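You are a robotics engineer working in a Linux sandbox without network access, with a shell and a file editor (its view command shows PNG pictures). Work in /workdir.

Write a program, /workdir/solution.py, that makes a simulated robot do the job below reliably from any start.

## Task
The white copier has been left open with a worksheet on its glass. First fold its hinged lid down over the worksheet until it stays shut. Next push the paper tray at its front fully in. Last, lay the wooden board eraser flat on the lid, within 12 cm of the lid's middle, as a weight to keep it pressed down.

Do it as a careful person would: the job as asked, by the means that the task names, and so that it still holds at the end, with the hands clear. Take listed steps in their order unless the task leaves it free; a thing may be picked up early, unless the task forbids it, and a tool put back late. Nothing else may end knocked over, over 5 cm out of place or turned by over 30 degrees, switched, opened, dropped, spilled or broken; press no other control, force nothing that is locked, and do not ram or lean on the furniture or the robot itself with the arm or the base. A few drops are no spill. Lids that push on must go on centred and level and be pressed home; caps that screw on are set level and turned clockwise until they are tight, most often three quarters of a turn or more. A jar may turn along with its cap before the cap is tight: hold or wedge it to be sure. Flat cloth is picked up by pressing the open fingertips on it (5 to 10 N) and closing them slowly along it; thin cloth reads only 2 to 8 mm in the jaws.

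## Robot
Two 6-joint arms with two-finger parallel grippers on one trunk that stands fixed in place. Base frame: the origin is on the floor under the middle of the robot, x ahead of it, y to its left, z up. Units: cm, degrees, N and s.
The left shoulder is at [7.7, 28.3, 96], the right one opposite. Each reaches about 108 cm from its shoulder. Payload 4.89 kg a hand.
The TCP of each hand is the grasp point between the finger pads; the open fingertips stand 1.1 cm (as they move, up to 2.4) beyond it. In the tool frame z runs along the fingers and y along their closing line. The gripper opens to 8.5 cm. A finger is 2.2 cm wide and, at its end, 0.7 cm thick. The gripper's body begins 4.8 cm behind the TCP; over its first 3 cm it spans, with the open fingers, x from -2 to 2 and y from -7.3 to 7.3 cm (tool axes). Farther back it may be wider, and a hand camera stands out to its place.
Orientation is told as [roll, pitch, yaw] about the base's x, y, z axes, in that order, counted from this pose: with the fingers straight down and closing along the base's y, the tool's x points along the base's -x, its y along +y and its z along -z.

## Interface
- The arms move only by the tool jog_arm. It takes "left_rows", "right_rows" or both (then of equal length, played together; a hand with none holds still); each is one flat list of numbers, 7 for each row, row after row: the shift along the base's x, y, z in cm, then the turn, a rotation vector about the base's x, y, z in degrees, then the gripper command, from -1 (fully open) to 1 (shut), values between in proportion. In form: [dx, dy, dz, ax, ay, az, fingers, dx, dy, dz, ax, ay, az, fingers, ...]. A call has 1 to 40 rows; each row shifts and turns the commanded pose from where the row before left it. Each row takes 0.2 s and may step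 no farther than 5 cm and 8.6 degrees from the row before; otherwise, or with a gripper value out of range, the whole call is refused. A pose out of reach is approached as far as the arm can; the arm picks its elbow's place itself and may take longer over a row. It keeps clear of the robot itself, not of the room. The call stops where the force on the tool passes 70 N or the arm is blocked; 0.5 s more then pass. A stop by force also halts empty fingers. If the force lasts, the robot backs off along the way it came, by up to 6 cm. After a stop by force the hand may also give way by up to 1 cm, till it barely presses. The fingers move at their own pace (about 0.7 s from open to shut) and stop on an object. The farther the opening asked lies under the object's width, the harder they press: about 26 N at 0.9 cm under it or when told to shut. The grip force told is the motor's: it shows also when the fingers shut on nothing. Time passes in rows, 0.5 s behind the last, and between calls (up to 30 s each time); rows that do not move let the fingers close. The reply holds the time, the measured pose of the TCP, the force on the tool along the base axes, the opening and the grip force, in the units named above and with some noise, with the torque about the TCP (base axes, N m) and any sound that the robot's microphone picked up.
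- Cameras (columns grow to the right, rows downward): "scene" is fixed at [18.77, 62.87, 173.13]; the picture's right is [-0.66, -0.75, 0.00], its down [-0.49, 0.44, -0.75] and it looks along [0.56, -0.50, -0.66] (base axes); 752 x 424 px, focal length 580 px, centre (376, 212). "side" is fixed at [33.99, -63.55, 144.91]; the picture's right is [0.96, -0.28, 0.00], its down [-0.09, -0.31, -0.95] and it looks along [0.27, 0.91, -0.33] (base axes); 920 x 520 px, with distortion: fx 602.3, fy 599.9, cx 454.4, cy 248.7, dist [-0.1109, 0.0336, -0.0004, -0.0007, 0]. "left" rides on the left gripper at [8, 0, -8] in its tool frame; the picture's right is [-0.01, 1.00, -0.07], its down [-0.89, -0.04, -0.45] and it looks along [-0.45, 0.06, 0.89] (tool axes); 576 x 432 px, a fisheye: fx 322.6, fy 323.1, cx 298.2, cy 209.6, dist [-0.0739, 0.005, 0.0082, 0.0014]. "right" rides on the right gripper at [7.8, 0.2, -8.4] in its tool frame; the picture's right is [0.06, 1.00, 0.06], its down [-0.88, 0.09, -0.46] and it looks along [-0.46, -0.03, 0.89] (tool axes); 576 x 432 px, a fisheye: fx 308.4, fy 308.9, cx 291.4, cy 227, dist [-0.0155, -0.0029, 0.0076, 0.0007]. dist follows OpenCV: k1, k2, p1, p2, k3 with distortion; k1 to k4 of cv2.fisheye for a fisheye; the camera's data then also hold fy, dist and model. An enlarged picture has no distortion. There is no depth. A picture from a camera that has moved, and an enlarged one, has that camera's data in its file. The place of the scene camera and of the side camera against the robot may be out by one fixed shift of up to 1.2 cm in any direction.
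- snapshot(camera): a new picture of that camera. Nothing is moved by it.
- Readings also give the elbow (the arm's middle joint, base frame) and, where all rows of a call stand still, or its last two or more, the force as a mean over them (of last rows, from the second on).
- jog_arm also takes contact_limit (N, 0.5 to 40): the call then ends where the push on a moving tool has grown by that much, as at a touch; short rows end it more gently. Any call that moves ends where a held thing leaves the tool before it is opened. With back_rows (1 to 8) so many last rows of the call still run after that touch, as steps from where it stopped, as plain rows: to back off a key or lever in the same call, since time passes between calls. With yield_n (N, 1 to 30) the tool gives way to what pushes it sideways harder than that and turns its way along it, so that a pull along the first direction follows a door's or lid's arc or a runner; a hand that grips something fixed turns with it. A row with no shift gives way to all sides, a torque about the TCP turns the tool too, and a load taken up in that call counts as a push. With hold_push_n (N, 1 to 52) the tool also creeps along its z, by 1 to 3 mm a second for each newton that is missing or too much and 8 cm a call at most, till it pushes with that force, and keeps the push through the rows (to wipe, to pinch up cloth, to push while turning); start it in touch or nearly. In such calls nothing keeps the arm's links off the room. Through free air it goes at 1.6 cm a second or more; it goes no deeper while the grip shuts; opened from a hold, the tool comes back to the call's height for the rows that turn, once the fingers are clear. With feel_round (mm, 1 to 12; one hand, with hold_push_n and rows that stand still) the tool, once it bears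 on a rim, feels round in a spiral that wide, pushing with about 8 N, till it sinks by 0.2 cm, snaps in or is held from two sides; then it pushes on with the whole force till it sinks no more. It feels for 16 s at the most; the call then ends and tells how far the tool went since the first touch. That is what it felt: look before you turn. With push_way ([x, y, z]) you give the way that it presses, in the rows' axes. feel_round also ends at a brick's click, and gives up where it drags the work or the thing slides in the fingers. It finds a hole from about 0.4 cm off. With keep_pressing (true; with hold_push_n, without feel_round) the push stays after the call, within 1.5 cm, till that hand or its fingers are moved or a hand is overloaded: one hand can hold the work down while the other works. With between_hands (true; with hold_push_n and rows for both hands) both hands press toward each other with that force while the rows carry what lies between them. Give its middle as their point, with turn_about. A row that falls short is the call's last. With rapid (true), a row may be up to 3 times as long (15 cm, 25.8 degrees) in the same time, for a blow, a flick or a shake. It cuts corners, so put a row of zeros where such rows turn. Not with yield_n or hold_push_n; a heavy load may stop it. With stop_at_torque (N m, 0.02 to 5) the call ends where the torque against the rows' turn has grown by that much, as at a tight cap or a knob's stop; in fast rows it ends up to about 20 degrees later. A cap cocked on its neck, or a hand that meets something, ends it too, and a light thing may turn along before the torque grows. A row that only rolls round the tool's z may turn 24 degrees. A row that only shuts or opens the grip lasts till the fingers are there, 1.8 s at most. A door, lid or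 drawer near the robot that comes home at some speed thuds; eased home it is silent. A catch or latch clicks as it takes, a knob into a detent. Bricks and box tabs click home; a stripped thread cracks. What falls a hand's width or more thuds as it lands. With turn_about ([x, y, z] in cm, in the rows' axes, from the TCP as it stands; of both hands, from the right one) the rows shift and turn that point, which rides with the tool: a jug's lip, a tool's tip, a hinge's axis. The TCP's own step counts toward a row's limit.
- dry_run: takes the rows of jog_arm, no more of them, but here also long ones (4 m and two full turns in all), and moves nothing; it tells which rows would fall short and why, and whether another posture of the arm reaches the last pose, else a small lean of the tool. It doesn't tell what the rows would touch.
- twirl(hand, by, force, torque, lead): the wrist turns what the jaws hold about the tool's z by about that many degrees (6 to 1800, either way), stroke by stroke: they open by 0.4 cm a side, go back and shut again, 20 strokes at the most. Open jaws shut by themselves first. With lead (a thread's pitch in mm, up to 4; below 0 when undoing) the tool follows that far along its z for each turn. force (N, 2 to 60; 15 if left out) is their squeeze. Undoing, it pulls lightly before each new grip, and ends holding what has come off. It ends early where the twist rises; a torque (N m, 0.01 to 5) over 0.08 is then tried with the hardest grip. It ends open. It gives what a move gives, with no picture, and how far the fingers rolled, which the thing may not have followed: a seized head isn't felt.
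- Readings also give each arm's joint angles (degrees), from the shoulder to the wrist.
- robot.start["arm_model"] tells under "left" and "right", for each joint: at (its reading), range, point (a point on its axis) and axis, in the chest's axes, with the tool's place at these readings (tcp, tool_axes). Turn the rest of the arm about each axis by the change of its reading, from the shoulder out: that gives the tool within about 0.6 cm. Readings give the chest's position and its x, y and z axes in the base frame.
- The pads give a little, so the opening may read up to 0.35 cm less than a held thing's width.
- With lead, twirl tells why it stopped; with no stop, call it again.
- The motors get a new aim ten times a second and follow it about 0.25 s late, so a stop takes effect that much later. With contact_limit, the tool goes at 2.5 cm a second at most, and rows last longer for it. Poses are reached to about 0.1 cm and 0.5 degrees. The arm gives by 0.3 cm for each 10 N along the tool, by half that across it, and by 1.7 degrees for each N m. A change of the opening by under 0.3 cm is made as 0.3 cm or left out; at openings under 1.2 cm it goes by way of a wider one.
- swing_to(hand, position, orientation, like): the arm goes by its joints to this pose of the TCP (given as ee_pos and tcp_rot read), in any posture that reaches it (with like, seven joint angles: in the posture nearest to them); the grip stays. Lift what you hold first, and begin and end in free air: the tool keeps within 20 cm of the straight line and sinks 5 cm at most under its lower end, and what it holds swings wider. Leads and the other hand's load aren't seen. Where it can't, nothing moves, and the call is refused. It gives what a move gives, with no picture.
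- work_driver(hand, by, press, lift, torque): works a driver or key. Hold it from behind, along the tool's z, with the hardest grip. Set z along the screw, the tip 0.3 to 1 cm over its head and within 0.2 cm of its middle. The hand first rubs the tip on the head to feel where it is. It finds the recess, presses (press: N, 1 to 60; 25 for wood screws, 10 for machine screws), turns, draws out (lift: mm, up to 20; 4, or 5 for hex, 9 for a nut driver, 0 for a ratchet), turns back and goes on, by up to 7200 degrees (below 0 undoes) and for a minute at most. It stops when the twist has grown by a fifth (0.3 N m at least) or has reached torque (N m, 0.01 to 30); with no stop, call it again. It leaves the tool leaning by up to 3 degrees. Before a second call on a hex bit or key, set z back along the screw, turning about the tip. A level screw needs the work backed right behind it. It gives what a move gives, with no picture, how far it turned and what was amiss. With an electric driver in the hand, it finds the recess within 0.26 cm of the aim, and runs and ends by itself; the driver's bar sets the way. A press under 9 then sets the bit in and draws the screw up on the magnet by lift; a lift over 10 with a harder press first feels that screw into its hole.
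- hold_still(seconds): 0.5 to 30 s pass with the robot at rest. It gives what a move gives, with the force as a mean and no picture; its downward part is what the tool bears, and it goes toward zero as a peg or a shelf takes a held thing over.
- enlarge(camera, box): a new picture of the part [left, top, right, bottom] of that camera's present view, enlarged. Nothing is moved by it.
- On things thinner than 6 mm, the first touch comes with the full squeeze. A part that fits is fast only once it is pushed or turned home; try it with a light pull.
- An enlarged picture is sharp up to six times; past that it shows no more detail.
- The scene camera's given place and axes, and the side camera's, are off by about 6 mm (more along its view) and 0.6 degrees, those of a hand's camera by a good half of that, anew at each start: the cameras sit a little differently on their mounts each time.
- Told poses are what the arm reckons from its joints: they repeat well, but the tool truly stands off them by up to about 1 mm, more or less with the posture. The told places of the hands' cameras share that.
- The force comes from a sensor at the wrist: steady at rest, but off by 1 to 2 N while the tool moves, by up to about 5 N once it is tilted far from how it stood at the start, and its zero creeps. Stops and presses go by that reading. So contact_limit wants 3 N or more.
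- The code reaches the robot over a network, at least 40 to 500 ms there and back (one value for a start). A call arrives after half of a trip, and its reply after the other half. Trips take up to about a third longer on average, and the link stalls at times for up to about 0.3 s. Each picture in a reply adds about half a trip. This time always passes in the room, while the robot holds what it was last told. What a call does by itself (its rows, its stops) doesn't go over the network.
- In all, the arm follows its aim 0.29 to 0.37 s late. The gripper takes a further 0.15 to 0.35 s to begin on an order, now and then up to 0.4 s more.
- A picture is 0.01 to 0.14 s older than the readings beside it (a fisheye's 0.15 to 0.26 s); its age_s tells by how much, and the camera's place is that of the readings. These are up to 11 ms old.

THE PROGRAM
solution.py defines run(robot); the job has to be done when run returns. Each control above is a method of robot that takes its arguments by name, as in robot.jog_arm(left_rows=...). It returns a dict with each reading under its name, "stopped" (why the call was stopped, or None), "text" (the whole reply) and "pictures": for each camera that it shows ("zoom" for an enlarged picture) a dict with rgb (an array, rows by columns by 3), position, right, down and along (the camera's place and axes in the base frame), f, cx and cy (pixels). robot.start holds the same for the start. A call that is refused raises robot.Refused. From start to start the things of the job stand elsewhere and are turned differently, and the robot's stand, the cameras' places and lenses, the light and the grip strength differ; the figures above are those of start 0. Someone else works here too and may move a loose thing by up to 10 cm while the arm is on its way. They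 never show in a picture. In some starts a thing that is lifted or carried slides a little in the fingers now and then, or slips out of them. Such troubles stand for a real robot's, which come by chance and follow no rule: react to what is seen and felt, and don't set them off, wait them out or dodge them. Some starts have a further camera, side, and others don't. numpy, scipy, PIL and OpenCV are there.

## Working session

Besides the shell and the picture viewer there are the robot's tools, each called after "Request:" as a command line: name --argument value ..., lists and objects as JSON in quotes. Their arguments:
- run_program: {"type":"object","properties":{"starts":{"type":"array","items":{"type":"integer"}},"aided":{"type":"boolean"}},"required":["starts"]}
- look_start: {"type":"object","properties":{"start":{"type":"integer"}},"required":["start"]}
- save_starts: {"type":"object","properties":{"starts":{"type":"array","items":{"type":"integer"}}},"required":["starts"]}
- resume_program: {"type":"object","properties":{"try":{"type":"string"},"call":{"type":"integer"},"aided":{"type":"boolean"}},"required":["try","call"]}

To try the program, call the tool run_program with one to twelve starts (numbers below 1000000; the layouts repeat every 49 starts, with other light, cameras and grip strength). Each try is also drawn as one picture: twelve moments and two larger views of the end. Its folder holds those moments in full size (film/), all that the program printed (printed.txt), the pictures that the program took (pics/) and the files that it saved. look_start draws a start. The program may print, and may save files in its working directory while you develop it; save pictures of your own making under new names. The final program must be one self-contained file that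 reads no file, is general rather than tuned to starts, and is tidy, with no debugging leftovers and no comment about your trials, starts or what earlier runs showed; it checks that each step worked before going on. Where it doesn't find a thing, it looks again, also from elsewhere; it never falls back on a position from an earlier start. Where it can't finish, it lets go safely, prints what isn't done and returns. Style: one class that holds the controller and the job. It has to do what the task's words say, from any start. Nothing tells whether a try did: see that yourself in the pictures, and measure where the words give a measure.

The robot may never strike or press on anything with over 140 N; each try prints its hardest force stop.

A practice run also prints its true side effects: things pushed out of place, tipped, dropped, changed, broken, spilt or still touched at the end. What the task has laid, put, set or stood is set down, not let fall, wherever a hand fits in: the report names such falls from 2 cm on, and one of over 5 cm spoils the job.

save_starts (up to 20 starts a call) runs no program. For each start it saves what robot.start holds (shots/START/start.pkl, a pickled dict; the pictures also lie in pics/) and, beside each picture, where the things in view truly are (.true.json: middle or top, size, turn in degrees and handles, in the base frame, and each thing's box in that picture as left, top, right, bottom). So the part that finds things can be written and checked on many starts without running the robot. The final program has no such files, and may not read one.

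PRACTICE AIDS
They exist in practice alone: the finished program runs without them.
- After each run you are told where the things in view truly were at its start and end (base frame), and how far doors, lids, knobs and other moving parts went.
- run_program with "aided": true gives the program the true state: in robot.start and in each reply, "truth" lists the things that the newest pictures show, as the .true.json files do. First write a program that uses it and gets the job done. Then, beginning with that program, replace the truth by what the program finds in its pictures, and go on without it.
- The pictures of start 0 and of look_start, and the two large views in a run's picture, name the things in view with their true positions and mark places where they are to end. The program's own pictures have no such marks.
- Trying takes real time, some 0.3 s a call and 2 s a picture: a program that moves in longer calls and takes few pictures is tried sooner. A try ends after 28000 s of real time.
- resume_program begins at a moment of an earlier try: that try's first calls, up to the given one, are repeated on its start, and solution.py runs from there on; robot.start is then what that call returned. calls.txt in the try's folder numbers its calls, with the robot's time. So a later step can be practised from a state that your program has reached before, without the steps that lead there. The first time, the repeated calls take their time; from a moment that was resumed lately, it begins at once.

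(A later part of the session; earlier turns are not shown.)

```bash
cd /workdir && ls && ls parts && wc -l parts/* && cat build.sh
```

```text
aided_tail.py
base.py
brief.sh
build.sh
dev.py
dev_tail.py
edit.py
fitpush.py
g1.py
g10.py
g2.py
g3.py
g4.py
g5.py
g6.py
g7.py
g8.py
g9.py
kin.py
lib.py
lint.py
mkresume.py
mont.py
odd.py
p1.py
p10.py
p11.py
p12.py
p13.py
p14.py
p15.py
p16.py
p2.py
p3.py
p4.py
p5.py
p6.py
p7.py
p8.py
p9.py
parts
parts_nudge
parts_v2
parts_v3
pics
probe2.py
probe3.py
probe4.py
probe5.py
probe6.py
probe_tail.py
runs
shots
sim.py
solution.py
start0
summ.py
t.py
v
00_head.py
10_camera.py
15_copier_sight.py
20_eraser_sight.py
30_arm.py
40_motion.py
45_view.py
50_copier_steps.py
60_grasp.py
70_eraser_steps.py
80_job.py
  130 parts/00_head.py
  111 parts/10_camera.py
  142 parts/15_copier_sight.py
  129 parts/20_eraser_sight.py
  129 parts/30_arm.py
  208 parts/40_motion.py
   69 parts/45_view.py
   67 parts/50_copier_steps.py
  164 parts/60_grasp.py
  179 parts/70_eraser_steps.py
   42 parts/80_job.py
 1370 total
#!/bin/sh
cd /workdir
if [ "$1" = final ]; then cat parts/*.py > solution.py; else cat parts/*.py dev_tail.py > solution.py; fi
python -c "import ast;ast.parse(open('/workdir/solution.py').read())"
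```

```bash
cd /workdir && cat parts/60*
```

```text
    # ---------------------------------------------------------------- choosing a grasp

    def footprint(self, eraser):
        """The eraser's foot point, its heading as a turn about z, its width and its height."""
        middle, axes = eraser
        width, height = ERASER[:0:-1] if self.on_side(axes) else ERASER[1:]
        heading = self.turn("z", np.degrees(np.arctan2(axes[1, 0], axes[0, 0])))
        return middle - height / 2 * Z, heading, width, height

    def grasp_poses(self, eraser, styles):
        """TCP poses and held widths for grasp styles: rows of flip, pitch, roll, shift along, across, up."""
        foot, heading, width, height = self.footprint(eraser)
        turns = heading @ self.turn("zyx", styles[:, :3]) @ FINGERS_DOWN
        roll = np.radians(styles[:, 2])
        spans = width * np.cos(roll) + (height - 0.8) * abs(np.sin(roll))
        tips = styles[:, 3:] + 1.7 * self.on_side(eraser[1]) * Z
        tips[:, 2] += 0.65 - 0.8 * abs(roll) + HALF_FINGER * abs(turns[:, 2, 0]) + (spans / 2 + 0.7) * abs(np.sin(roll))
        tips[:, 1] += (height / 2 + 0.4 - tips[:, 2]) * np.tan(roll)
        return foot + tips @ heading.T - self.finger_reach(spans)[:, None] * turns[..., 2], turns, spans

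    def rate_grasps(self, eraser, styles):
        """The best of these grasps with either hand: its merit, free space, hand, style and opening."""
        places, turns, spans = self.grasp_poses(eraser, styles)
        play = 3.2 if self.on_side(eraser[1]) else 1.7
        openings = np.minimum(np.round(2 * (spans + play + 2 * abs(styles[:, 4]))) / 2, WIDE_OPEN)
        flaw = (((styles[:, 1:] / (80, 24, 5.5, 2.2, 1.3)) ** 2).sum(1) + (styles[:, 2] / 26) ** 6
                + abs(styles[:, 2]) * (styles[:, 5] / 10 + abs(styles[:, 4]) / 60))
        options = []
        for hand, opening in itertools.product(HANDS, np.unique(openings)):
            rows = np.flatnonzero(openings == opening)
            room = self.room_at(hand, places[rows], turns[rows], opening)
            above = places[rows] + self.way_out(turns[rows])
            room = np.minimum(room, self.room_at(hand, above, turns[rows], opening))
            room[~self.inverse(hand, above + 8.5 * Z, turns[rows])[1]] -= 1.0
            room[~self.reaches_lid(hand, places[rows] - eraser[0], turns[rows])] -= 3.0
            merit = 1.6 * np.minimum(room, 1) + 0.35 * np.clip(room - 1, 0, 1.2) - 0.5 - 0.6 * flaw[rows]
            best = merit.argmax()
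            options.append((merit[best], room[best], hand, styles[rows[best]], opening))
        return max(options, key=lambda option: option[0])

    def reaches_lid(self, hand, offsets, turns):
        """Which of the grasps (the TCP from the eraser's middle, and its axes) can bring it over the lid."""
        goal = LID_MIDDLE - 7.5 * X + (ERASER[2] / 2 + CARRY_HEIGHT) * Z
        return np.any([self.inverse(hand, goal + offsets @ spin.T, spin @ turns)[1]
                       for spin in self.turn("z", [[-60], [0], [60]])], 0)

    def best_grasp(self, eraser):
        styles = self.grid((0, 180), range(-56, 57, 8), range(-24, 25, 3),
                           (-3.6, -1.8, 0, 1.8, 3.6), (-1, 0, 1), (0, 0.5))
        rough = self.rate_grasps(eraser, styles)[3]
        return self.rate_grasps(eraser, rough + self.grid([0], range(-6, 7, 2), np.arange(-2, 2.1, 0.5),
                                                          (-0.5, 0, 0.5), [0], [0]))

    @staticmethod
    def way_out(turns):
        """The shift, upward in the plane of the pads, that takes the fingers off the eraser."""
        way = Z - turns[..., 1] * turns[..., 2:, 1]
        return CLEARANCE * way / np.linalg.norm(way, axis=-1, keepdims=True)

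    # ---------------------------------------------------------------- choosing a drag or a push

    def worth(self, eraser, merit):
        """What a place on the shelf is worth that allows a grasp of this merit: less near the shelf's edges."""
        return min(merit, 1.2) - np.maximum(SHELF[0:4:2] - eraser[0][:2] + (5, 3), 0) @ (0.08, 0.2)

    def better_places(self, eraser, merit):
        """Shifts along the shelf after which the eraser is easier to grasp, with their worth, the best first."""
        middle, axes = eraser
        options = []
        for goal in self.grid((-23.5, -21, -17, -12), (-28.6, -29.8, -31, -32), middle[2:]):
            if goal[1] + abs(axes[1]) @ ERASER / 2 < BODY[2] - 1:
                worth = self.worth((goal, axes), self.best_grasp((goal, axes))[0])
                options.append((worth - 0.01 * np.linalg.norm(goal - middle), goal - middle))
        return sorted((option for option in options if option[0] > merit + 0.1), key=lambda option: -option[0])

    def slide_styles(self, alongs, acrosses):
        """Ways to set the shut fingertips on or beside the eraser: rows of spin, pitch, wrist's y, along, across."""
        wrists = -32, -30, *np.arange(-28.5, -18, 0.8)
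        return self.grid(range(-150, 181, 30), range(-60, 21, 10), wrists, alongs, acrosses)

    @staticmethod
    def beside(styles):
        return (abs(styles[..., 3:]) > ERASER[:2] / 2).any(-1)

    def slide_poses(self, eraser, styles, shift):
        """TCP poses with the fingertips on the shifted eraser's top, or reaching below it if they are beside it."""
        foot, heading, _, height = self.footprint(eraser)
        spots = foot + height * Z + shift + styles[:, 3:] @ heading.T[:2]
        lean = np.degrees(np.arcsin(np.clip((spots[:, 1] - styles[:, 2]) / (TOOL_LENGTH + 2), -1, 1)))
        turns = self.turn("zxy", np.column_stack(np.broadcast_arrays(styles[:, 0], lean, styles[:, 1]))) @ FINGERS_DOWN
        shafts = (self.finger_reach(0.0) - PUSH_DEPTH) * turns[..., 2]
        return spots - np.where(self.beside(styles)[:, None], shafts, self.fingertip(turns, -Z)), turns

    def slide_room(self, hand, eraser, styles, shifts, room=np.inf):
        """Narrow down the room that each style leaves by its poses at these shifts."""
        room = np.full(len(styles), room, float)
        for shift in shifts:
            fit = room > LEAST_ROOM
            if fit.any():
                there = self.room_at(hand, *self.slide_poses(eraser, styles[fit], shift), 0.0)
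                room[fit] = np.minimum(room[fit], there)
        return room

    def rate_slide(self, hand, eraser, styles, shift, at_start):
        """How well each style serves for a shift, from 0 to 1, given the room at its start."""
        room = self.slide_room(hand, eraser, styles, (shift, shift / 2, shift + SLIDE_HOVER * Z), at_start)
        return (0.4 + np.minimum(room, 1.2) / 2) * (room > LEAST_ROOM) * (1 if hand in self.surveyed else 0.8)

    def best_drag(self, eraser, merit):
        """The most useful drag by its top that a hand has room for, as hand, style and shift, or None."""
        foot, heading, width, height = self.footprint(eraser)
        styles = self.slide_styles((-4, -2, 0, 2, 4), (-1, 0, 1))
        spots = foot + styles[:, 3:] @ heading.T[:2]
        places, best = self.better_places(eraser, merit), (0.0, None)
        for hand in HANDS:
            at_start = self.slide_room(hand, eraser, styles, (0, SLIDE_HOVER * Z))
            for (worth, whole), part in itertools.product(places, (1, 0.4)):
                gain, shift = part * (worth - max(merit, min(worth, 0) - 0.5)), part * whole
                if gain < best[0]:
                    continue
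                lead = SHELF_FRICTION * height * (shift @ heading)[:2] / np.linalg.norm(shift)
                borne = (np.minimum(spots, spots + shift)[:, :2] > np.add(SHELF[0:4:2], 1)).all(1)
                tipping = (abs(styles[:, 3:] + lead) - np.array([ERASER[0], width]) / 2).max(1)
                flaw = (styles[:, 1] / 150) ** 2 + (((styles[:, 3:] + lead / 3) / (12, 3)) ** 2).sum(1)
                flaw += 3 * np.maximum(tipping + 0.4, 0)
                scores = gain * np.exp(-1.2 * flaw) * self.rate_slide(hand, eraser, styles, shift, at_start * borne)
                if scores.max() > best[0]:
                    best = scores.max(), (hand, styles[scores.argmax()], shift)
        return best[1]

    def push_worths(self, eraser, lever, way):
        """The worth of the eraser's pose after each cm of a push at a point of its rim, as far as that is safe."""
        middle, axes = eraser
        styles, worths = self.grid((0, 180), range(-54, 55, 12), range(-21, 22, 3), (-3.6, 0, 3.6), [0], [0]), []
        for _ in range(10):
            spin = self.turn("z", np.degrees(np.cross(lever, way)[2] / (FRICTION_RADIUS ** 2 + lever @ lever)))
            middle, axes, lever = middle + way + lever - spin @ lever, spin @ axes, spin @ lever
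            if (self.angle(axes, eraser[1]) > 40 or (middle[:2] < np.add(SHELF[0:4:2], (3.2, 2.2))).any()
                    or (self.eraser_points((middle, axes))[:, :2] > (-2, BODY[2] - 0.5)).any()):
                break
            worths.append(self.worth((middle, axes), self.rate_grasps((middle, axes), styles)[0]))
        return worths

    def best_push(self, eraser, merit):
        """The most useful push against a side or an end, as hand, style and shift, or None."""
        _, heading, width, _ = self.footprint(eraser)
        best = 0.05, None
        for out, offset in itertools.product((X, -X, Y, -Y), (-0.75, 0, 0.75)):
            rim = (out + offset * np.cross(Z, out)) * (ERASER[0], width, 0) / 2
            styles = self.slide_styles(*(rim + (SHAFT_RADIUS + PUSH_GAP) * out)[:2, None])
            styles = styles[styles[:, 1] >= -40]
            at_start = {hand: self.slide_room(hand, eraser, styles, (0, SLIDE_HOVER * Z)) for hand in HANDS}
            hands = [hand for hand in HANDS if at_start[hand].max() > LEAST_ROOM]
            for way in self.turn("z", [[-22], [0], [22]]) @ heading @ -out if hands else []:
                gains = np.array([merit, *self.push_worths(eraser, heading @ rim, way)]) - merit
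                gains = gaussian_filter1d(gains, 0.7, mode="nearest") - 0.02 * np.arange(len(gains))
                shift = (gains.argmax() + PUSH_GAP) * way
                for hand in hands if gains.argmax() and gains.max() > best[0] else []:
                    scores = self.rate_slide(hand, eraser, styles, shift, at_start[hand]) ** 0.5
                    scores *= gains.max() * (1 - (styles[:, 1] / 120) ** 2)
                    if scores.max() > best[0]:
                        best = scores.max(), (hand, styles[scores.argmax()], shift)
        return best[1]
```

```bash
cd /workdir && cat parts/70*
```

```text
    # ---------------------------------------------------------------- moving the eraser

    @staticmethod
    def apart(one, two):
        """How far the ends of the eraser's wood lie apart between two of its poses."""
        return (np.linalg.norm(one[0] - two[0] + (one[1] - two[1]) @ WOOD_MIDDLE)
                + ERASER[0] / 2 * np.linalg.norm(np.cross(one[1][:, 0], two[1][:, 0])))

    def hover(self, hand, place, turn, opening):
        """Go over the eraser and look at it again; tells whether it still lies as it was seen."""
        expected, self.working = self.eraser, hand
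        if hand not in self.surveyed:
            self.survey(hand, STRIP_SIGHT)
        joints = self.inverse(hand, place, turn)[0]
        self.make_way(hand, np.vstack([joints, *self.gate(hand, joints[0])]))
        if self.gaps(hand, self.joints(hand), opening).min() < 1.0:
            self.leave_strip(hand)
        self.set_jaws(hand, opening)
        self.go(hand, joints[0])
        self.see_eraser([self.look(hand)], trusted=True)
        return self.eraser is not None and self.apart(self.eraser, expected) < 0.7

    def leave_strip(self, hand):
        way = self.gate(hand, self.joints(hand))
        if way:
            self.go(hand, way[-1])

    def slide(self, hand, style, shift):
        """Slide the eraser along the shelf with the shut fingertips, from beside it or pressed on its top."""
        ways = np.linspace(0 * shift, shift, int(np.linalg.norm(shift) / 0.35) + 2)
        places, turns = self.slide_poses(self.eraser, style[None], ways)
        if not self.hover(hand, places[0] + SLIDE_HOVER * Z, turns[0], 0.0):
            return
        began = self.eraser[0]
        if self.beside(style):
            if not self.line(hand, places[0], turns[0], step=0.2, contact_limit=4):
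                rows = [*range(len(ways)), -2]
                self.jog(hand, places[rows], turns[rows], contact_limit=8)
        else:
            touched = self.line(hand, places[0] - Z, turns[0], step=0.2, contact_limit=4)
            higher = (self.pose(hand)[0] - places[0]) * Z
            if touched and higher[2] < 0.7:
                rows, press = np.maximum(np.arange(-7, len(ways)), 0), FIRM_PRESS if self.slippery else DRAG_PRESS
                self.jog(hand, places[rows] + higher, turns[rows], hold_push_n=press, push_way=[0, 0, -1])
        self.line(hand, np.append(self.pose(hand)[0][:2], places[-1, 2] + SLIDE_HOVER), contact_limit=15)
        self.see_eraser([self.look(hand)])
        if self.eraser is None:
            self.find_eraser()
        self.slippery |= (self.eraser[0] - began - shift / 2) @ shift < 0

    def holds(self, hand):
        return self.asked[hand] == 0 and self.opening[hand] > ERASER[2] - 0.8

    def pick(self, hand, style, opening):
        """Take the eraser by its long sides and raise it a little."""
        (place,), (turn,), _ = self.grasp_poses(self.eraser, style[None])
        if not self.hover(hand, place + self.way_out(turn), turn, opening):
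            return
        (place,), (turn,), (span,) = self.grasp_poses(self.eraser, style[None])
        above = place + self.way_out(turn)
        self.line(hand, above, turn, contact_limit=7)
        self.line(hand, place, turn, step=0.4, contact_limit=7)
        if np.linalg.norm(self.pose(hand)[0] - place) < 0.7:
            self.set_jaws(hand, span - 1.0, rows=6)
            self.set_jaws(hand, 0.0)
            if self.holds(hand) and self.opening[hand] < span + 0.9:
                self.held[hand] = (self.eraser[0] - self.pose(hand)[0]) @ turn * (1, 0, 1), turn.T @ self.eraser[1]
                self.note_eraser(None)
            else:
                self.set_jaws(hand, opening)
        if self.held and self.room_at(hand, place + CLEARANCE * Z, turn)[0] > LEAST_ROOM:
            above = place + CLEARANCE * Z
        self.line(hand, above, turn, step=0.5, contact_limit=15)
        if not self.held:
            self.see_eraser([self.look(hand)])

    def lay_pose(self, hand):
        """The TCP's pose that has the held eraser near the lid's middle: level, or tipped toward its felt."""
        middle, axes = self.held[hand]
        turn, up = self.pose(hand)[1], axes[:, 2]
        if self.opening[hand] < NARROW_GRIP:
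            up = up * np.tan(np.radians(TIPPED)) - axes[:, 1] * np.sign(axes[2, 1])
        level = Rotation.align_vectors([Z], [turn @ up])[0].as_matrix() @ turn
        height = abs(level @ axes)[2] @ ERASER
        choices = self.grid(range(0, -9, -2), (-6, -3, 0, 3, 6), range(-180, 180, 10))
        turns = self.turn("z", choices[:, 2:]) @ level
        places = LID_MIDDLE + choices * (1, 1, 0) + height / 2 * Z - turns @ middle
        above = places + CARRY_HEIGHT * Z
        room = np.minimum(self.room_at(hand, above, turns) - CARRY_HEIGHT, self.room_at(hand, places, turns))
        bend = self.inverse(hand, above, turns)[0][:, 2]
        merit = (3 * np.minimum(room, 0) - np.hypot(*choices[:, :2].T) / 8 - abs(choices[:, 2]) / 90
                 + np.minimum(bend, 30) / 30 - np.linalg.norm(places - self.pose(hand)[0], axis=1) / 20)
        if room[merit.argmax()] < -1.5:
            raise RuntimeError("the lid's middle is out of reach")
        return places[merit.argmax()], turns[merit.argmax()]

    def carry(self, hand, height):
        """Take the held eraser, so high over the lid, to above where it is to lie. Tells whether it was stopped."""
        (place, turn), (end, end_turn) = self.pose(hand), self.lay_pose(hand)
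        end = end + height * Z
        corner = np.array([*place[:2], max(end[2], place[2])]), turn
        places, turns = map(np.concatenate, zip(self.between((place, turn), corner, 2),
                                                self.between(corner, (end, end_turn), 5)))
        joints, possible = self.inverse(hand, places, turns)
        self.make_way(hand, joints[possible])
        route = joints[:-1][possible[:-1]]
        routes = [route, *(route + self.random.normal(0, 2, (5, 1, 6)))]
        return bool(self.follow(hand, self.plan(hand, joints[-1], routes, berth=3.0), limit=12))

    def lower(self, hand, place, turn):
        """Lower the held eraser to a pose till it bears. Returns how far above that pose the hand then stands."""
        self.line(hand, place + 2.5 * Z, turn, contact_limit=8)
        for limit in (7, 15):
            if self.holds(hand) and self.pose(hand)[0][2] > place[2] + 0.4:
                self.line(hand, place - 1.2 * Z, turn, step=0.15, contact_limit=limit)
        return self.pose(hand)[0][2] - place[2]

    def lay(self, hand):
        """Carry the eraser over the lid, set it down there and let go. Tells whether it got there in the hand.

        An early touch is believed only once it has come again.
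        """
        height, slack = CARRY_HEIGHT, 1.2
        for _ in range(7):
            if not self.holds(hand):
                break
            self.see_held(hand)
            place, turn = self.lay_pose(hand)
            if np.linalg.norm((self.pose(hand)[0] - place)[:2]) > 6 or self.angle(self.pose(hand)[1], turn) > 25:
                height += 2.5 * self.carry(hand, height)
            elif self.lower(hand, place, turn) < slack:
                break
            else:
                slack *= 2.2
        else:
            raise RuntimeError("the eraser could not be brought down on the lid")
        arrived = self.holds(hand)
        self.let_go(hand)
        if arrived:
            self.see_eraser([self.look(hand)])
        return arrived

    def let_go(self, hand):
        """Open the fingers, if they still hold the eraser, and lift them off it."""
        (place, turn), (middle, axes) = self.pose(hand), self.held.pop(hand)
        if self.holds(hand):
            self.set_jaws(hand, self.opening[hand] + (0.8 if self.opening[hand] < NARROW_GRIP else 2.0), rows=6)
            self.shift(hand, self.way_out(turn), contact_limit=15)
            self.note_eraser((place + turn @ middle, turn @ axes))
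            self.eraser = None

    def eraser_is_laid(self):
        middle, axes = self.eraser
        return (not self.on_side(axes) and abs(middle[2] - ERASER[2] / 2) < 0.7
                and np.linalg.norm((middle - LID_MIDDLE)[:2]) < 11.0)

    def lay_eraser(self):
        """Bring the eraser onto the lid; where no hand fits round it, first slide it to a better place."""
        slides, set_down = 0, False
        for _ in range(12):
            if self.held:
                set_down = self.lay(self.working)
            if self.eraser is None:
                self.find_eraser()
            if set_down and self.eraser_is_laid():
                return
            (merit, room, *grasp), slide = self.best_grasp(self.eraser), None
            if self.eraser[0][2] < 0 and (merit < 0.55 - 0.2 * slides or room < 0.85 - 0.1 * slides):
                first, second = (self.best_push, self.best_drag) if self.slippery else (self.best_drag, self.best_push)
                slide = first(self.eraser, merit) or (room < LEAST_ROOM and second(self.eraser, merit))
            if slide:
                slides += 1
                self.slide(*slide)
            elif room > 0.1:
                self.pick(*grasp)
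            else:
                self.eraser = None
                raise RuntimeError("no hand fits in beside the eraser")
        raise RuntimeError("the eraser did not come to lie on the lid")
```

```bash
cd /workdir && cat parts/00* parts/10* parts/15*
```

```text
"""Shut the copier's lid, push its paper tray in and lay the board eraser on the lid.

The copier is found in the pictures, and all planning is done in its own frame: the origin is on
the lid's hinge, x runs from the copier's front to its back, y to the left and z up (cm, degrees).
"""
import itertools
from types import SimpleNamespace

import cv2
import numpy as np
from scipy.ndimage import gaussian_filter1d, map_coordinates
from scipy.optimize import minimize
from scipy.spatial.transform import Rotation

X, Y, Z = np.eye(3)
HANDS = ("right", "left")
FINGERS_DOWN = np.diag([-1.0, 1.0, -1.0])

# The arms and their grippers.
UPPER_ARM, FOREARM, WRIST_ASIDE, WRIST_AHEAD, TOOL_LENGTH = 42.5, 39.2, 13.4, 10.0, 24.2
JOINTS_LOW = np.array([-160.0, -50.0, 16.0, -55.0, 35.0, -170.0])
JOINTS_HIGH = np.array([160.0, 105.0, 146.0, 260.0, 135.0, 170.0])
CM_PER_DEGREE = np.array([1.2, 1.2, 0.9, 0.45, 0.4, 0.15])
ARM_BALLS = 25  # so many balls outline an arm without its hand
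WIDE_OPEN = 8.5
HALF_FINGER = 1.1
SHAFT_RADIUS = 1.4  # of the shut fingers, just behind their tips
CLEARANCE, SLIDE_HOVER, CARRY_HEIGHT = 4.5, 3.0, 3.5
PUSH_DEPTH, PUSH_GAP = 1.2, 0.8
DRAG_PRESS, FIRM_PRESS = 15.0, 22.0
LEAST_ROOM = 0.45
SEAT_ERROR = np.array([0.3, 0.3, 0.5, 0.006, 0.006, 0.006])  # of a camera on its mount, in cm and radians

# The copier's build.
BODY = (-28.5, 0.9, -21.5, 21.5, -12.2, -2.45)  # boxes are: x from, to, y from, to, z from, to
LID = (-28.5, 0.0, -21.5, 13.5, -1.8, 0.0)
OUTPUT_SHELF = (-36.0, -28.0, -13.0, 13.0, -9.3, -8.6)
GLASS = (-23.95, -1.1, -19.45, 10.95, -2.3, -2.3)
COPY_KEY, KEY_RADIUS = np.array([-22.5, 17.2, -1.95]), 1.45
CORNER_RADIUS = 0.6
LID_PRESS_RADIUS = 26.3
LID_HALF_OPEN = 45.0
LID_MIDDLE = np.array([-14.4, -4.0, 0.0])
TRAY_HANDLE = np.array([-35.5, 0.0, -10.3])
SHELF_Z, SHELF_FRICTION = -12.2, 0.5
SHELF = (-27.0, 2.5, -33.7, 45.0, -14.0, SHELF_Z)
STRIP_SIGHT = np.array([-16.0, -23.5, -8.8])  # in view from wherever the shelf right of the copier is

# What stands round it.
COPIER_BOX = (-28.7, 1.0, -21.5, 21.5, -40.0, 0.0)
ROOM = np.array([
    (-29.5, 9.0, -33.7, 45.0, -200.0, -13.7),      # shelf, lowered to let the fingertips near
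    (-29.0, 9.0, 23.0, 200.0, -200.0, 6.0),        # things on the left
    (3.0, 90.0, -200.0, 200.0, -200.0, 200.0),     # back wall
    (-0.5, 9.0, -34.0, -25.0, -20.0, 4.5),         # plug
    (-1.5, 9.0, 42.0, 200.0, 14.0, 200.0),         # picture on the back wall
    (-57.5, 90.0, -200.0, -43.1, -200.0, 200.0),   # side wall
    (-42.3, -6.2, -60.0, -40.4, 26.4, 200.0),      # pictures on the side wall
    (-34.0, -15.0, -60.0, -34.5, -200.0, -12.5),   # bag
    (-74.0, 0.0, -200.0, -49.0, -200.0, 200.0),    # window bay
    (-92.0, 0.0, -200.0, -62.0, -200.0, 200.0),
    (-200.0, 0.0, -200.0, -80.0, -200.0, 200.0),
])
TRUNK = np.array([(-16.0, 19.0, -58.0, 58.0, 0.0, 82.0), (-16.0, -2.0, -6.0, 6.0, 0.0, 190.0)])

# The eraser: a wooden block on a felt pad.
ERASER = np.array([11.0, 4.6, 3.4])
WOOD, EDGE_RADIUS = (-5.5, 5.5, -2.3, 2.3, -0.5, 1.7), 0.5
WOOD_MIDDLE = np.mean(WOOD[4:]) * Z
FRICTION_RADIUS = 4.0  # how far from its middle the shelf rubs on it, on average
NARROW_GRIP = 4.2  # below this opening it is held by its top and its felt, as when it lay on its side
TIPPED = 55.0  # turned so far from its side, it settles on its felt
LYING = np.array([3, 3, 0.05, 0.002, 0.002, 0.6])  # how free its pose is as it lies, in cm and radians
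GRIPPED = np.array([0.25, 0.25, 0.12, 0.01, 0.01, 0.02])  # and as it sits between the fingers
SWELL = 0.05  # how much larger or smaller it may look all round


class CopierJob:
    """The controller of both arms and the job that they do."""

    def __init__(self, robot):
        self.robot = robot
        self.reading = robot.start
        self.origin, self.axes = np.zeros(3), np.eye(3)
        chest = np.array(robot.start["chest position"])
        self.base = {h: chest + robot.start["arm_model"][h]["point"][0] for h in HANDS}
        self.opening = {h: min(robot.start[h + "_opening"], WIDE_OPEN) for h in HANDS}
        self.asked = dict(self.opening)
        self.mount = {}
        for hand in HANDS:
            picture, (place, turn) = robot.start["pictures"][hand], self.pose(hand)
            self.mount[hand] = ((picture["position"] - place) @ turn, picture["along"] @ turn)
        self.camera_error = {name: np.zeros(6) for name in robot.start["pictures"]}
        self.known_seats, self.room = (0.0, 1.0), ROOM
        self.white = {name: np.full(3, 210.0) for name in self.camera_error}
        self.home = {h: self.joints(h) for h in HANDS}
        self.lid_angle, self.tray_out = LID_HALF_OPEN, 0.0
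        self.eraser = self.felt_height = None
        self.held, self.loose, self.views, self.surveyed = {}, [], [], set()
        self.working, self.slippery = HANDS[0], False
        self.random = np.random.default_rng(0)

    # ---------------------------------------------------------------- geometry

    @staticmethod
    def turn(axes, degrees):
        """Rotation matrices for turns about the named fixed axes, in their order."""
        return Rotation.from_euler(axes, degrees, degrees=True).as_matrix()

    @staticmethod
    def angle(one, two):
        """The angle between rotation matrices."""
        return np.degrees(Rotation.from_matrix(two @ np.swapaxes(one, -1, -2)).magnitude())

    @staticmethod
    def grid(*values):
        """All combinations of the values, one in each row."""
        return np.array(list(itertools.product(*values)), float)

    @staticmethod
    def box_distance(points, boxes):
        """The signed distance from each point to the nearest of the boxes."""
        x, y, z = np.moveaxis(points, -1, 0).astype(np.float32, order="C")
        nearest = np.full(x.shape, np.inf, np.float32)
        for x0, x1, y0, y1, z0, z1 in np.asarray(boxes, np.float32):
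            out = [np.maximum(lo - v, v - hi) for v, lo, hi in ((x, x0, x1), (y, y0, y1), (z, z0, z1))]
            inside = np.minimum(np.maximum(np.maximum(out[0], out[1]), out[2]), 0)
            nearest = np.minimum(nearest, np.sqrt(sum(np.maximum(o, 0) ** 2 for o in out)) + inside)
        return nearest.astype(float)

    @staticmethod
    def hidden(points, eyes, boxes):
        """Whether any of the boxes stands between each point and its eye."""
        way = eyes - points + 1e-9
        covered = np.zeros(way.shape[:-1], bool)
        for box in np.asarray(boxes):
            one, two = (box[::2] - points) / way, (box[1::2] - points) / way
            covered |= np.maximum(np.minimum(one, two).max(-1), 0) < np.minimum(np.maximum(one, two).min(-1), 1)
        return covered

    @staticmethod
    def outline(box, radius, eye, spacing):
        """Points on the outline of a box with rounded edges as the eye sees it, and the ways out there."""
        middle, half = np.mean(np.reshape(box, (3, 2)), 1), np.diff(box)[::2] / 2 - radius
        points, ways = [], []
        for axis, one, two in itertools.product(range(3), (-1, 1), (-1, 1)):
            run, sides = np.roll(X, axis), np.roll((0, one, two), axis)
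            marks = np.linspace(-half[axis], half[axis], 2 * int(2 * half[axis] / spacing) + 3)[1::2]
            edge = middle + sides * half + np.outer(marks, run)
            out = np.cross(edge - eye, run)
            out *= (np.sign(out @ sides) / np.linalg.norm(out, axis=1))[:, None]
            on_outline = (out * sides >= 0).all(1)
            points.append((edge + radius * out)[on_outline])
            ways.append(out[on_outline])
        return np.concatenate(points), np.concatenate(ways)

    @staticmethod
    def solve(rows, misses, spreads, prior_misses, prior_spreads):
        """The step that best explains the misses, with little heed of those that disagree with the rest."""
        step = np.zeros(len(prior_spreads))
        for tolerance in (8, 4, 2, 1, 1):
            weights = 1 / (spreads ** 2 + ((misses - rows @ step) / tolerance) ** 2) * spreads
            weighted = rows * weights[:, None] ** 2
            step = np.linalg.solve(weighted.T @ rows + np.diag(prior_spreads ** -2.0),
                                   weighted.T @ misses + prior_misses / prior_spreads ** 2)
        return step

    # ---------------------------------------------------------------- pictures

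    def look(self, camera):
        return self.view(camera, self.robot.snapshot(camera=camera)["pictures"][camera])

    def look_round(self):
        return [self.look(camera) for camera in self.camera_error]

    def view(self, camera, picture):
        """A picture, with the state of things as it was taken and a mask of what the robot leaves free."""
        view = dict(picture, camera=camera, lid_angle=self.lid_angle, colours=picture["rgb"].astype(np.float32))
        free = np.zeros(picture["rgb"].shape[:2], np.uint8)
        free[3:-3, 3:-3] = 1
        if camera in HANDS:
            rows, columns = np.indices(free.shape)
            free[np.hypot(columns - view["cx"], rows - view["cy"]) > 0.97 * view["f"]] = 0
        lens, axes = self.eye(view)
        for hand in HANDS:
            place, turn = self.pose(hand)
            centres, radii = self.bulk(hand, self.joints(hand))
            balls = self.finger_balls(self.opening[hand])
            centres = np.vstack([np.delete(centres[0], -2, 0), place + balls[:, :3] @ turn.T])
            radii = np.append(np.delete(radii, -2), balls[:, 3])
            distances = np.linalg.norm(centres - lens, axis=1)
            ahead = ((centres - lens) @ axes[2] > 0.4 * distances) & (distances > radii + 1)
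            sizes = view["f"] * radii[ahead] / np.sqrt(distances[ahead] ** 2 - radii[ahead] ** 2)
            for pixel, size in zip(self.project(view, centres[ahead]), sizes):
                cv2.circle(free, np.clip(pixel, -9999, 9999).astype(int).tolist(), int(size) + 2, 0, -1)
        return dict(view, free=free)

    def eye(self, view):
        """The camera's place and its axes (rows: right, down, along), corrected by what is known of its seat."""
        axes, error = np.array([view["right"], view["down"], view["along"]]), self.camera_error[view["camera"]]
        return ((view["position"] + error[:3] @ axes - self.origin) @ self.axes,
                Rotation.from_rotvec(-error[3:]).as_matrix() @ axes @ self.axes)

    def project(self, view, points):
        """Where points show in a picture, as column and row."""
        lens, axes = self.eye(view)
        x, y, z = np.moveaxis((points - lens) @ axes.T, -1, 0)
        if view.get("model") == "fisheye":
            radius = np.hypot(x, y) + 1e-9
            angle = np.minimum(np.arctan2(radius, z), 1.3)
            scale = angle * np.polyval([*view["dist"][::-1], 1], angle ** 2) / radius
            x, y = x * scale, y * scale
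        else:
            depth = np.maximum(z, 0.75 * np.hypot(x, y) + 1e-9)
            x, y = x / depth, y / depth
            k1, k2, p1, p2, k3 = view.get("dist", np.zeros(5))
            square = x * x + y * y
            scale = np.polyval([k3, k2, k1, 1], square) + 2 * (p1 * y + p2 * x)
            x, y = x * scale + p2 * square, y * scale + p1 * square
        return np.stack([view["f"] * x + view["cx"], view.get("fy", view["f"]) * y + view["cy"]], -1) - 0.5

    def sample(self, view, image, points):
        """The image's values where the points show, and which of them lie in the picture's free part."""
        pixels = np.moveaxis(self.project(view, points), -1, 0)[::-1]
        return map_coordinates(image, pixels, order=1), map_coordinates(view["free"], pixels, order=0) > 0

    def profiles(self, view, image, points, ways, reach):
        """Values across edges, four to a pixel; which edges are in free view; the size of a pixel there."""
        pixel = np.linalg.norm(points - self.eye(view)[0], axis=-1) / view["f"]
        marks = np.arange(-reach, reach + 0.1, 0.25)[:, None]
        values, free = self.sample(view, image, points[..., None, :] + marks * (pixel[..., None] * ways)[..., None, :])
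        return values, free.all(-1), pixel

    def edges(self, view, image, points, ways, reach):
        """How far out from each point the image falls off, whether it clearly does, and a pixel's size there."""
        values, free, pixel = self.profiles(view, image, points, ways, reach + 3)
        steepest = gaussian_filter1d(values, 3, order=1)[:, 12:-12].argmin(1)
        inside, outside = (values[np.arange(len(values)), steepest + offset] for offset in (0, 24))
        clear = free & (outside < 0.7 * inside - 12) & (steepest > 0) & (steepest < 8 * reach)
        return (steepest / 4 - reach) * pixel, clear, pixel

    # ---------------------------------------------------------------- seeing the copier

    def spot_copier(self, views):
        """Set the frame roughly, by the pattern of the open copier's top: dark glass, white deck, green key."""
        self.origin, self.axes = np.zeros(3), np.eye(3)
        yaws, patterns = np.arange(-90, 91, 4), []
        for yaw in yaws:
            spots = self.grid(range(-36, 37), range(-36, 37), [0]).reshape(73, 73, 3) @ self.turn("z", yaw) + LID_MIDDLE
            glass, deck = (self.box_distance(spots, [(*box[:4], -99, 99)]) for box in (GLASS, BODY))
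            key = np.linalg.norm((spots - COPY_KEY)[..., :2], axis=-1)
            parts = [(glass > 0.5) & (deck < 0) & (key > 2), (glass < 0) & ((glass > -1) | (spots[..., 0] > -6)),
                     (deck > 0.5) & (deck < 3) & (abs(spots[..., 0] + 18) < 10), key < 2, (key > 3) & (key < 4.5)]
            white, dark, beside, green, plain = (part / part.sum() for part in parts)
            patterns.append(np.dstack([white - 0.7 * dark - 0.3 * beside, 0.5 * (green - plain)]).astype(np.float32))
        images = []
        for view in views:
            colours = view["colours"] / np.percentile(view["colours"][::4, ::4], 90, axis=(0, 1))
            red, green, blue = np.moveaxis(colours, -1, 0)
            images.append((np.clip(2.5 * colours.min(-1) - 0.9, -0.5, 0.5),
                           np.clip(4 * (green - np.maximum(red, blue)) / (green + 0.2), 0, 1)))
        floor, found = self.grid(range(0, 170), range(-130, 131), [0]).reshape(170, -1, 3), []
        for height in np.arange(76, 108, 2):
            plane = np.zeros((*floor.shape[:2], 2), np.float32)
            for (view, pair), layer in itertools.product(zip(views, images), range(2)):
                plane[..., layer] += np.multiply(*self.sample(view, pair[layer], floor + height * Z))
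            for yaw, pattern in zip(yaws, patterns):
                _, score, _, (column, row) = cv2.minMaxLoc(cv2.matchTemplate(plane, pattern, cv2.TM_CCORR))
                found.append((score, yaw, floor[row + 36, column + 36] + (height - GLASS[5]) * Z))
        _, yaw, middle = max(found, key=lambda option: option[0])
        self.axes = self.turn("z", yaw)
        self.origin = middle - self.axes @ LID_MIDDLE

    def behind_lid(self, view, points):
        hinge = self.turn("y", view["lid_angle"])
        return self.hidden(points @ hinge, self.eye(view)[0] @ hinge, [LID])

    def copier_edges(self, view):
        """Points at which the copier's white gives way to something darker, and the ways across there."""
        lens = self.eye(view)[0]
        round_key = self.turn("z", np.arange(0, 360, 24)[:, None]) @ X
        points, ways = [COPY_KEY + KEY_RADIUS * round_key], [-round_key]
        if view["lid_angle"]:
            corners = self.grid(GLASS[:2], GLASS[2:4], GLASS[5:])[[0, 2, 3, 1]]
            for start, end in zip(corners, np.roll(corners, -1, 0)):
                points.append(np.linspace(start, end, 20)[1:-1])
                ways.append(np.tile(np.cross(Z, end - start), (18, 1)))
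        points, ways = np.concatenate(points), np.concatenate(ways)
        ways = np.cross(np.cross(Z, ways), lens - points)
        ways /= np.linalg.norm(ways, axis=1, keepdims=True)
        shown = ~self.behind_lid(view, points) & (lens[2] > 4)
        points, ways = points[shown], ways[shown]
        solids = {BODY} if view["lid_angle"] else {BODY, LID}
        for solid in solids:
            rim, out = self.outline(solid, CORNER_RADIUS, lens, 2.5 if view["lid_angle"] else 1.2)
            bare = ~self.hidden(2 * rim - lens, lens, [*solids - {solid}, OUTPUT_SHELF])
            bare &= (rim[:, 0] < -3) & (rim[:, 2] > SHELF_Z + 1) & (np.linalg.norm(rim - lens, axis=1) > 8)
            if view["lid_angle"]:
                bare &= ~self.behind_lid(view, rim)
            points, ways = np.vstack([points, rim[bare]]), np.vstack([ways, out[bare]])
        return points, ways

    def fit_copier(self, views=(), reaches=(6, 3)):
        """Adjust the frame and the cameras' seats to the copier's edges in all views kept so far.

        Returns the share of the expected edge points that are found where the fit has them.
        """
        self.views += views
        cameras = list(self.camera_error)
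        seats, doubt = self.known_seats
        spreads = np.concatenate([[3, 3, 3 if self.felt_height is None else 0.05, 0.1],
                                  *(doubt * SEAT_ERROR * (0.55 if camera in HANDS else 1.5) for camera in cameras)])
        for reach in reaches:
            rows, misses, pixels, expected = [], [], [], 20
            for view in self.views:
                (points, ways), (lens, axes) = self.copier_edges(view), self.eye(view)
                miss, clear, pixel = self.edges(view, view["colours"].min(-1), points, ways, reach)
                row = np.zeros((len(points), len(spreads)))
                row[:, :4] = np.column_stack([ways, np.cross(points, ways)[:, 2]])
                first = 4 + 6 * cameras.index(view["camera"])
                row[:, first:first + 6] = -np.hstack([ways @ axes.T, np.cross(points - lens, ways) @ axes.T])
                expected += self.sample(view, view["free"], points)[1].sum()
                rows.append(row[clear])
                misses.append(miss[clear])
                pixels.append(pixel[clear])
            rows, misses, pixels = map(np.concatenate, (rows, misses, pixels))
            lower = 0 if self.felt_height is None else self.origin[2] - self.felt_height
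            drift = np.concatenate(list(self.camera_error.values())) - seats
            step = self.solve(rows, misses, np.hypot(pixels, 0.12), -np.append([0, 0, lower, 0], drift), spreads)
            self.origin = self.origin + self.axes @ step[:3]
            self.axes = self.axes @ self.turn("z", np.degrees(step[3]))
            for camera, change in zip(cameras, step[4:].reshape(-1, 6)):
                self.camera_error[camera] += change
        return (abs(misses - rows @ step) < 1.5 * pixels + 0.1).sum() / expected

    def refit_copier(self, views):
        """Fit the frame to new views alone, for a copier that has given way. Returns how far back it went."""
        before, self.views = self.origin, []
        self.known_seats = np.concatenate(list(self.camera_error.values())), 0.3
        self.fit_copier(views, (20, 14, 10, 6, 3))
        slide = (self.origin - before) @ self.axes[:, 0]
        self.room = self.room - (slide, slide, 0, 0, 0, 0)
        return slide

    def balanced(self, view):
        """The picture's colours as shares of the copier's white, as this camera last saw it from above."""
        spots = self.grid(range(-26, 0, 3), range(-20, 21, 3), [-1])
        columns, rows = self.project(view, spots)[self.sample(view, view["free"], spots)[1]].T.astype(int)
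        if len(rows) > 20 and self.eye(view)[0][2] > 12:
            colours = view["colours"][rows, columns]
            pale = colours.min(1)
            self.white[view["camera"]] = np.maximum(colours[pale >= np.percentile(pale, 75)].mean(0), 30)
        return view["colours"] / self.white[view["camera"]]

    def see_lid(self, views):
        """The angle at which the lid's outline shows best, with nothing dark inside it."""
        angles = np.arange(0, 84, 1.5)
        scores, face = np.zeros(len(angles)), self.grid(range(-27, -4, 2), range(-20, 13, 3), [-1])
        for view in views:
            pale = self.balanced(view).min(-1)
            for index, hinge in enumerate(self.turn("y", angles[:, None])):
                rim, out = self.outline(LID, CORNER_RADIUS, self.eye(view)[0] @ hinge, 1.0)
                values, free, _ = self.profiles(view, pale, rim @ hinge.T, out @ hinge.T, 4.5)
                slopes = gaussian_filter1d(gaussian_filter1d(np.log(values + 0.1), 3, order=1), 1.5, axis=0)
                scores[index] += (np.tanh(abs(slopes[free & (rim[:, 0] < -10), 12:-12]).max(1) / 0.012) - 0.4).sum()
                values, free = self.sample(view, pale, face @ hinge.T)
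                scores[index] -= (free & (values < 0.3)).sum()
        return angles[scores.argmax()]

    def see_tray(self, views):
        """How far out the tray stands: as far as it is white along the way of its handle. None if that is hidden."""
        slides = np.arange(0, 25, 0.2)
        points = TRAY_HANDLE - self.grid(slides, range(-3, 4), [0]).reshape(len(slides), -1, 3)
        votes = np.zeros(len(slides))
        for view in views:
            colours, lens = self.balanced(view), self.eye(view)[0]
            values, free = self.sample(view, 2 * colours.min(-1) - colours.max(-1), points)
            free &= ~self.hidden(points, lens, np.array([BODY, OUTPUT_SHELF]) + (-0.5, 0.5) * 3)
            free &= ~self.behind_lid(view, points) & ((lens - points) @ (Z + 0.6 * X) > 0)
            votes += (np.clip(6 * (values - 0.45), -1, 1) * free).sum(1)
        front = np.cumsum(votes).argmax()
        return slides[front] if votes[front:front + 8].sum() < -15 else None
```

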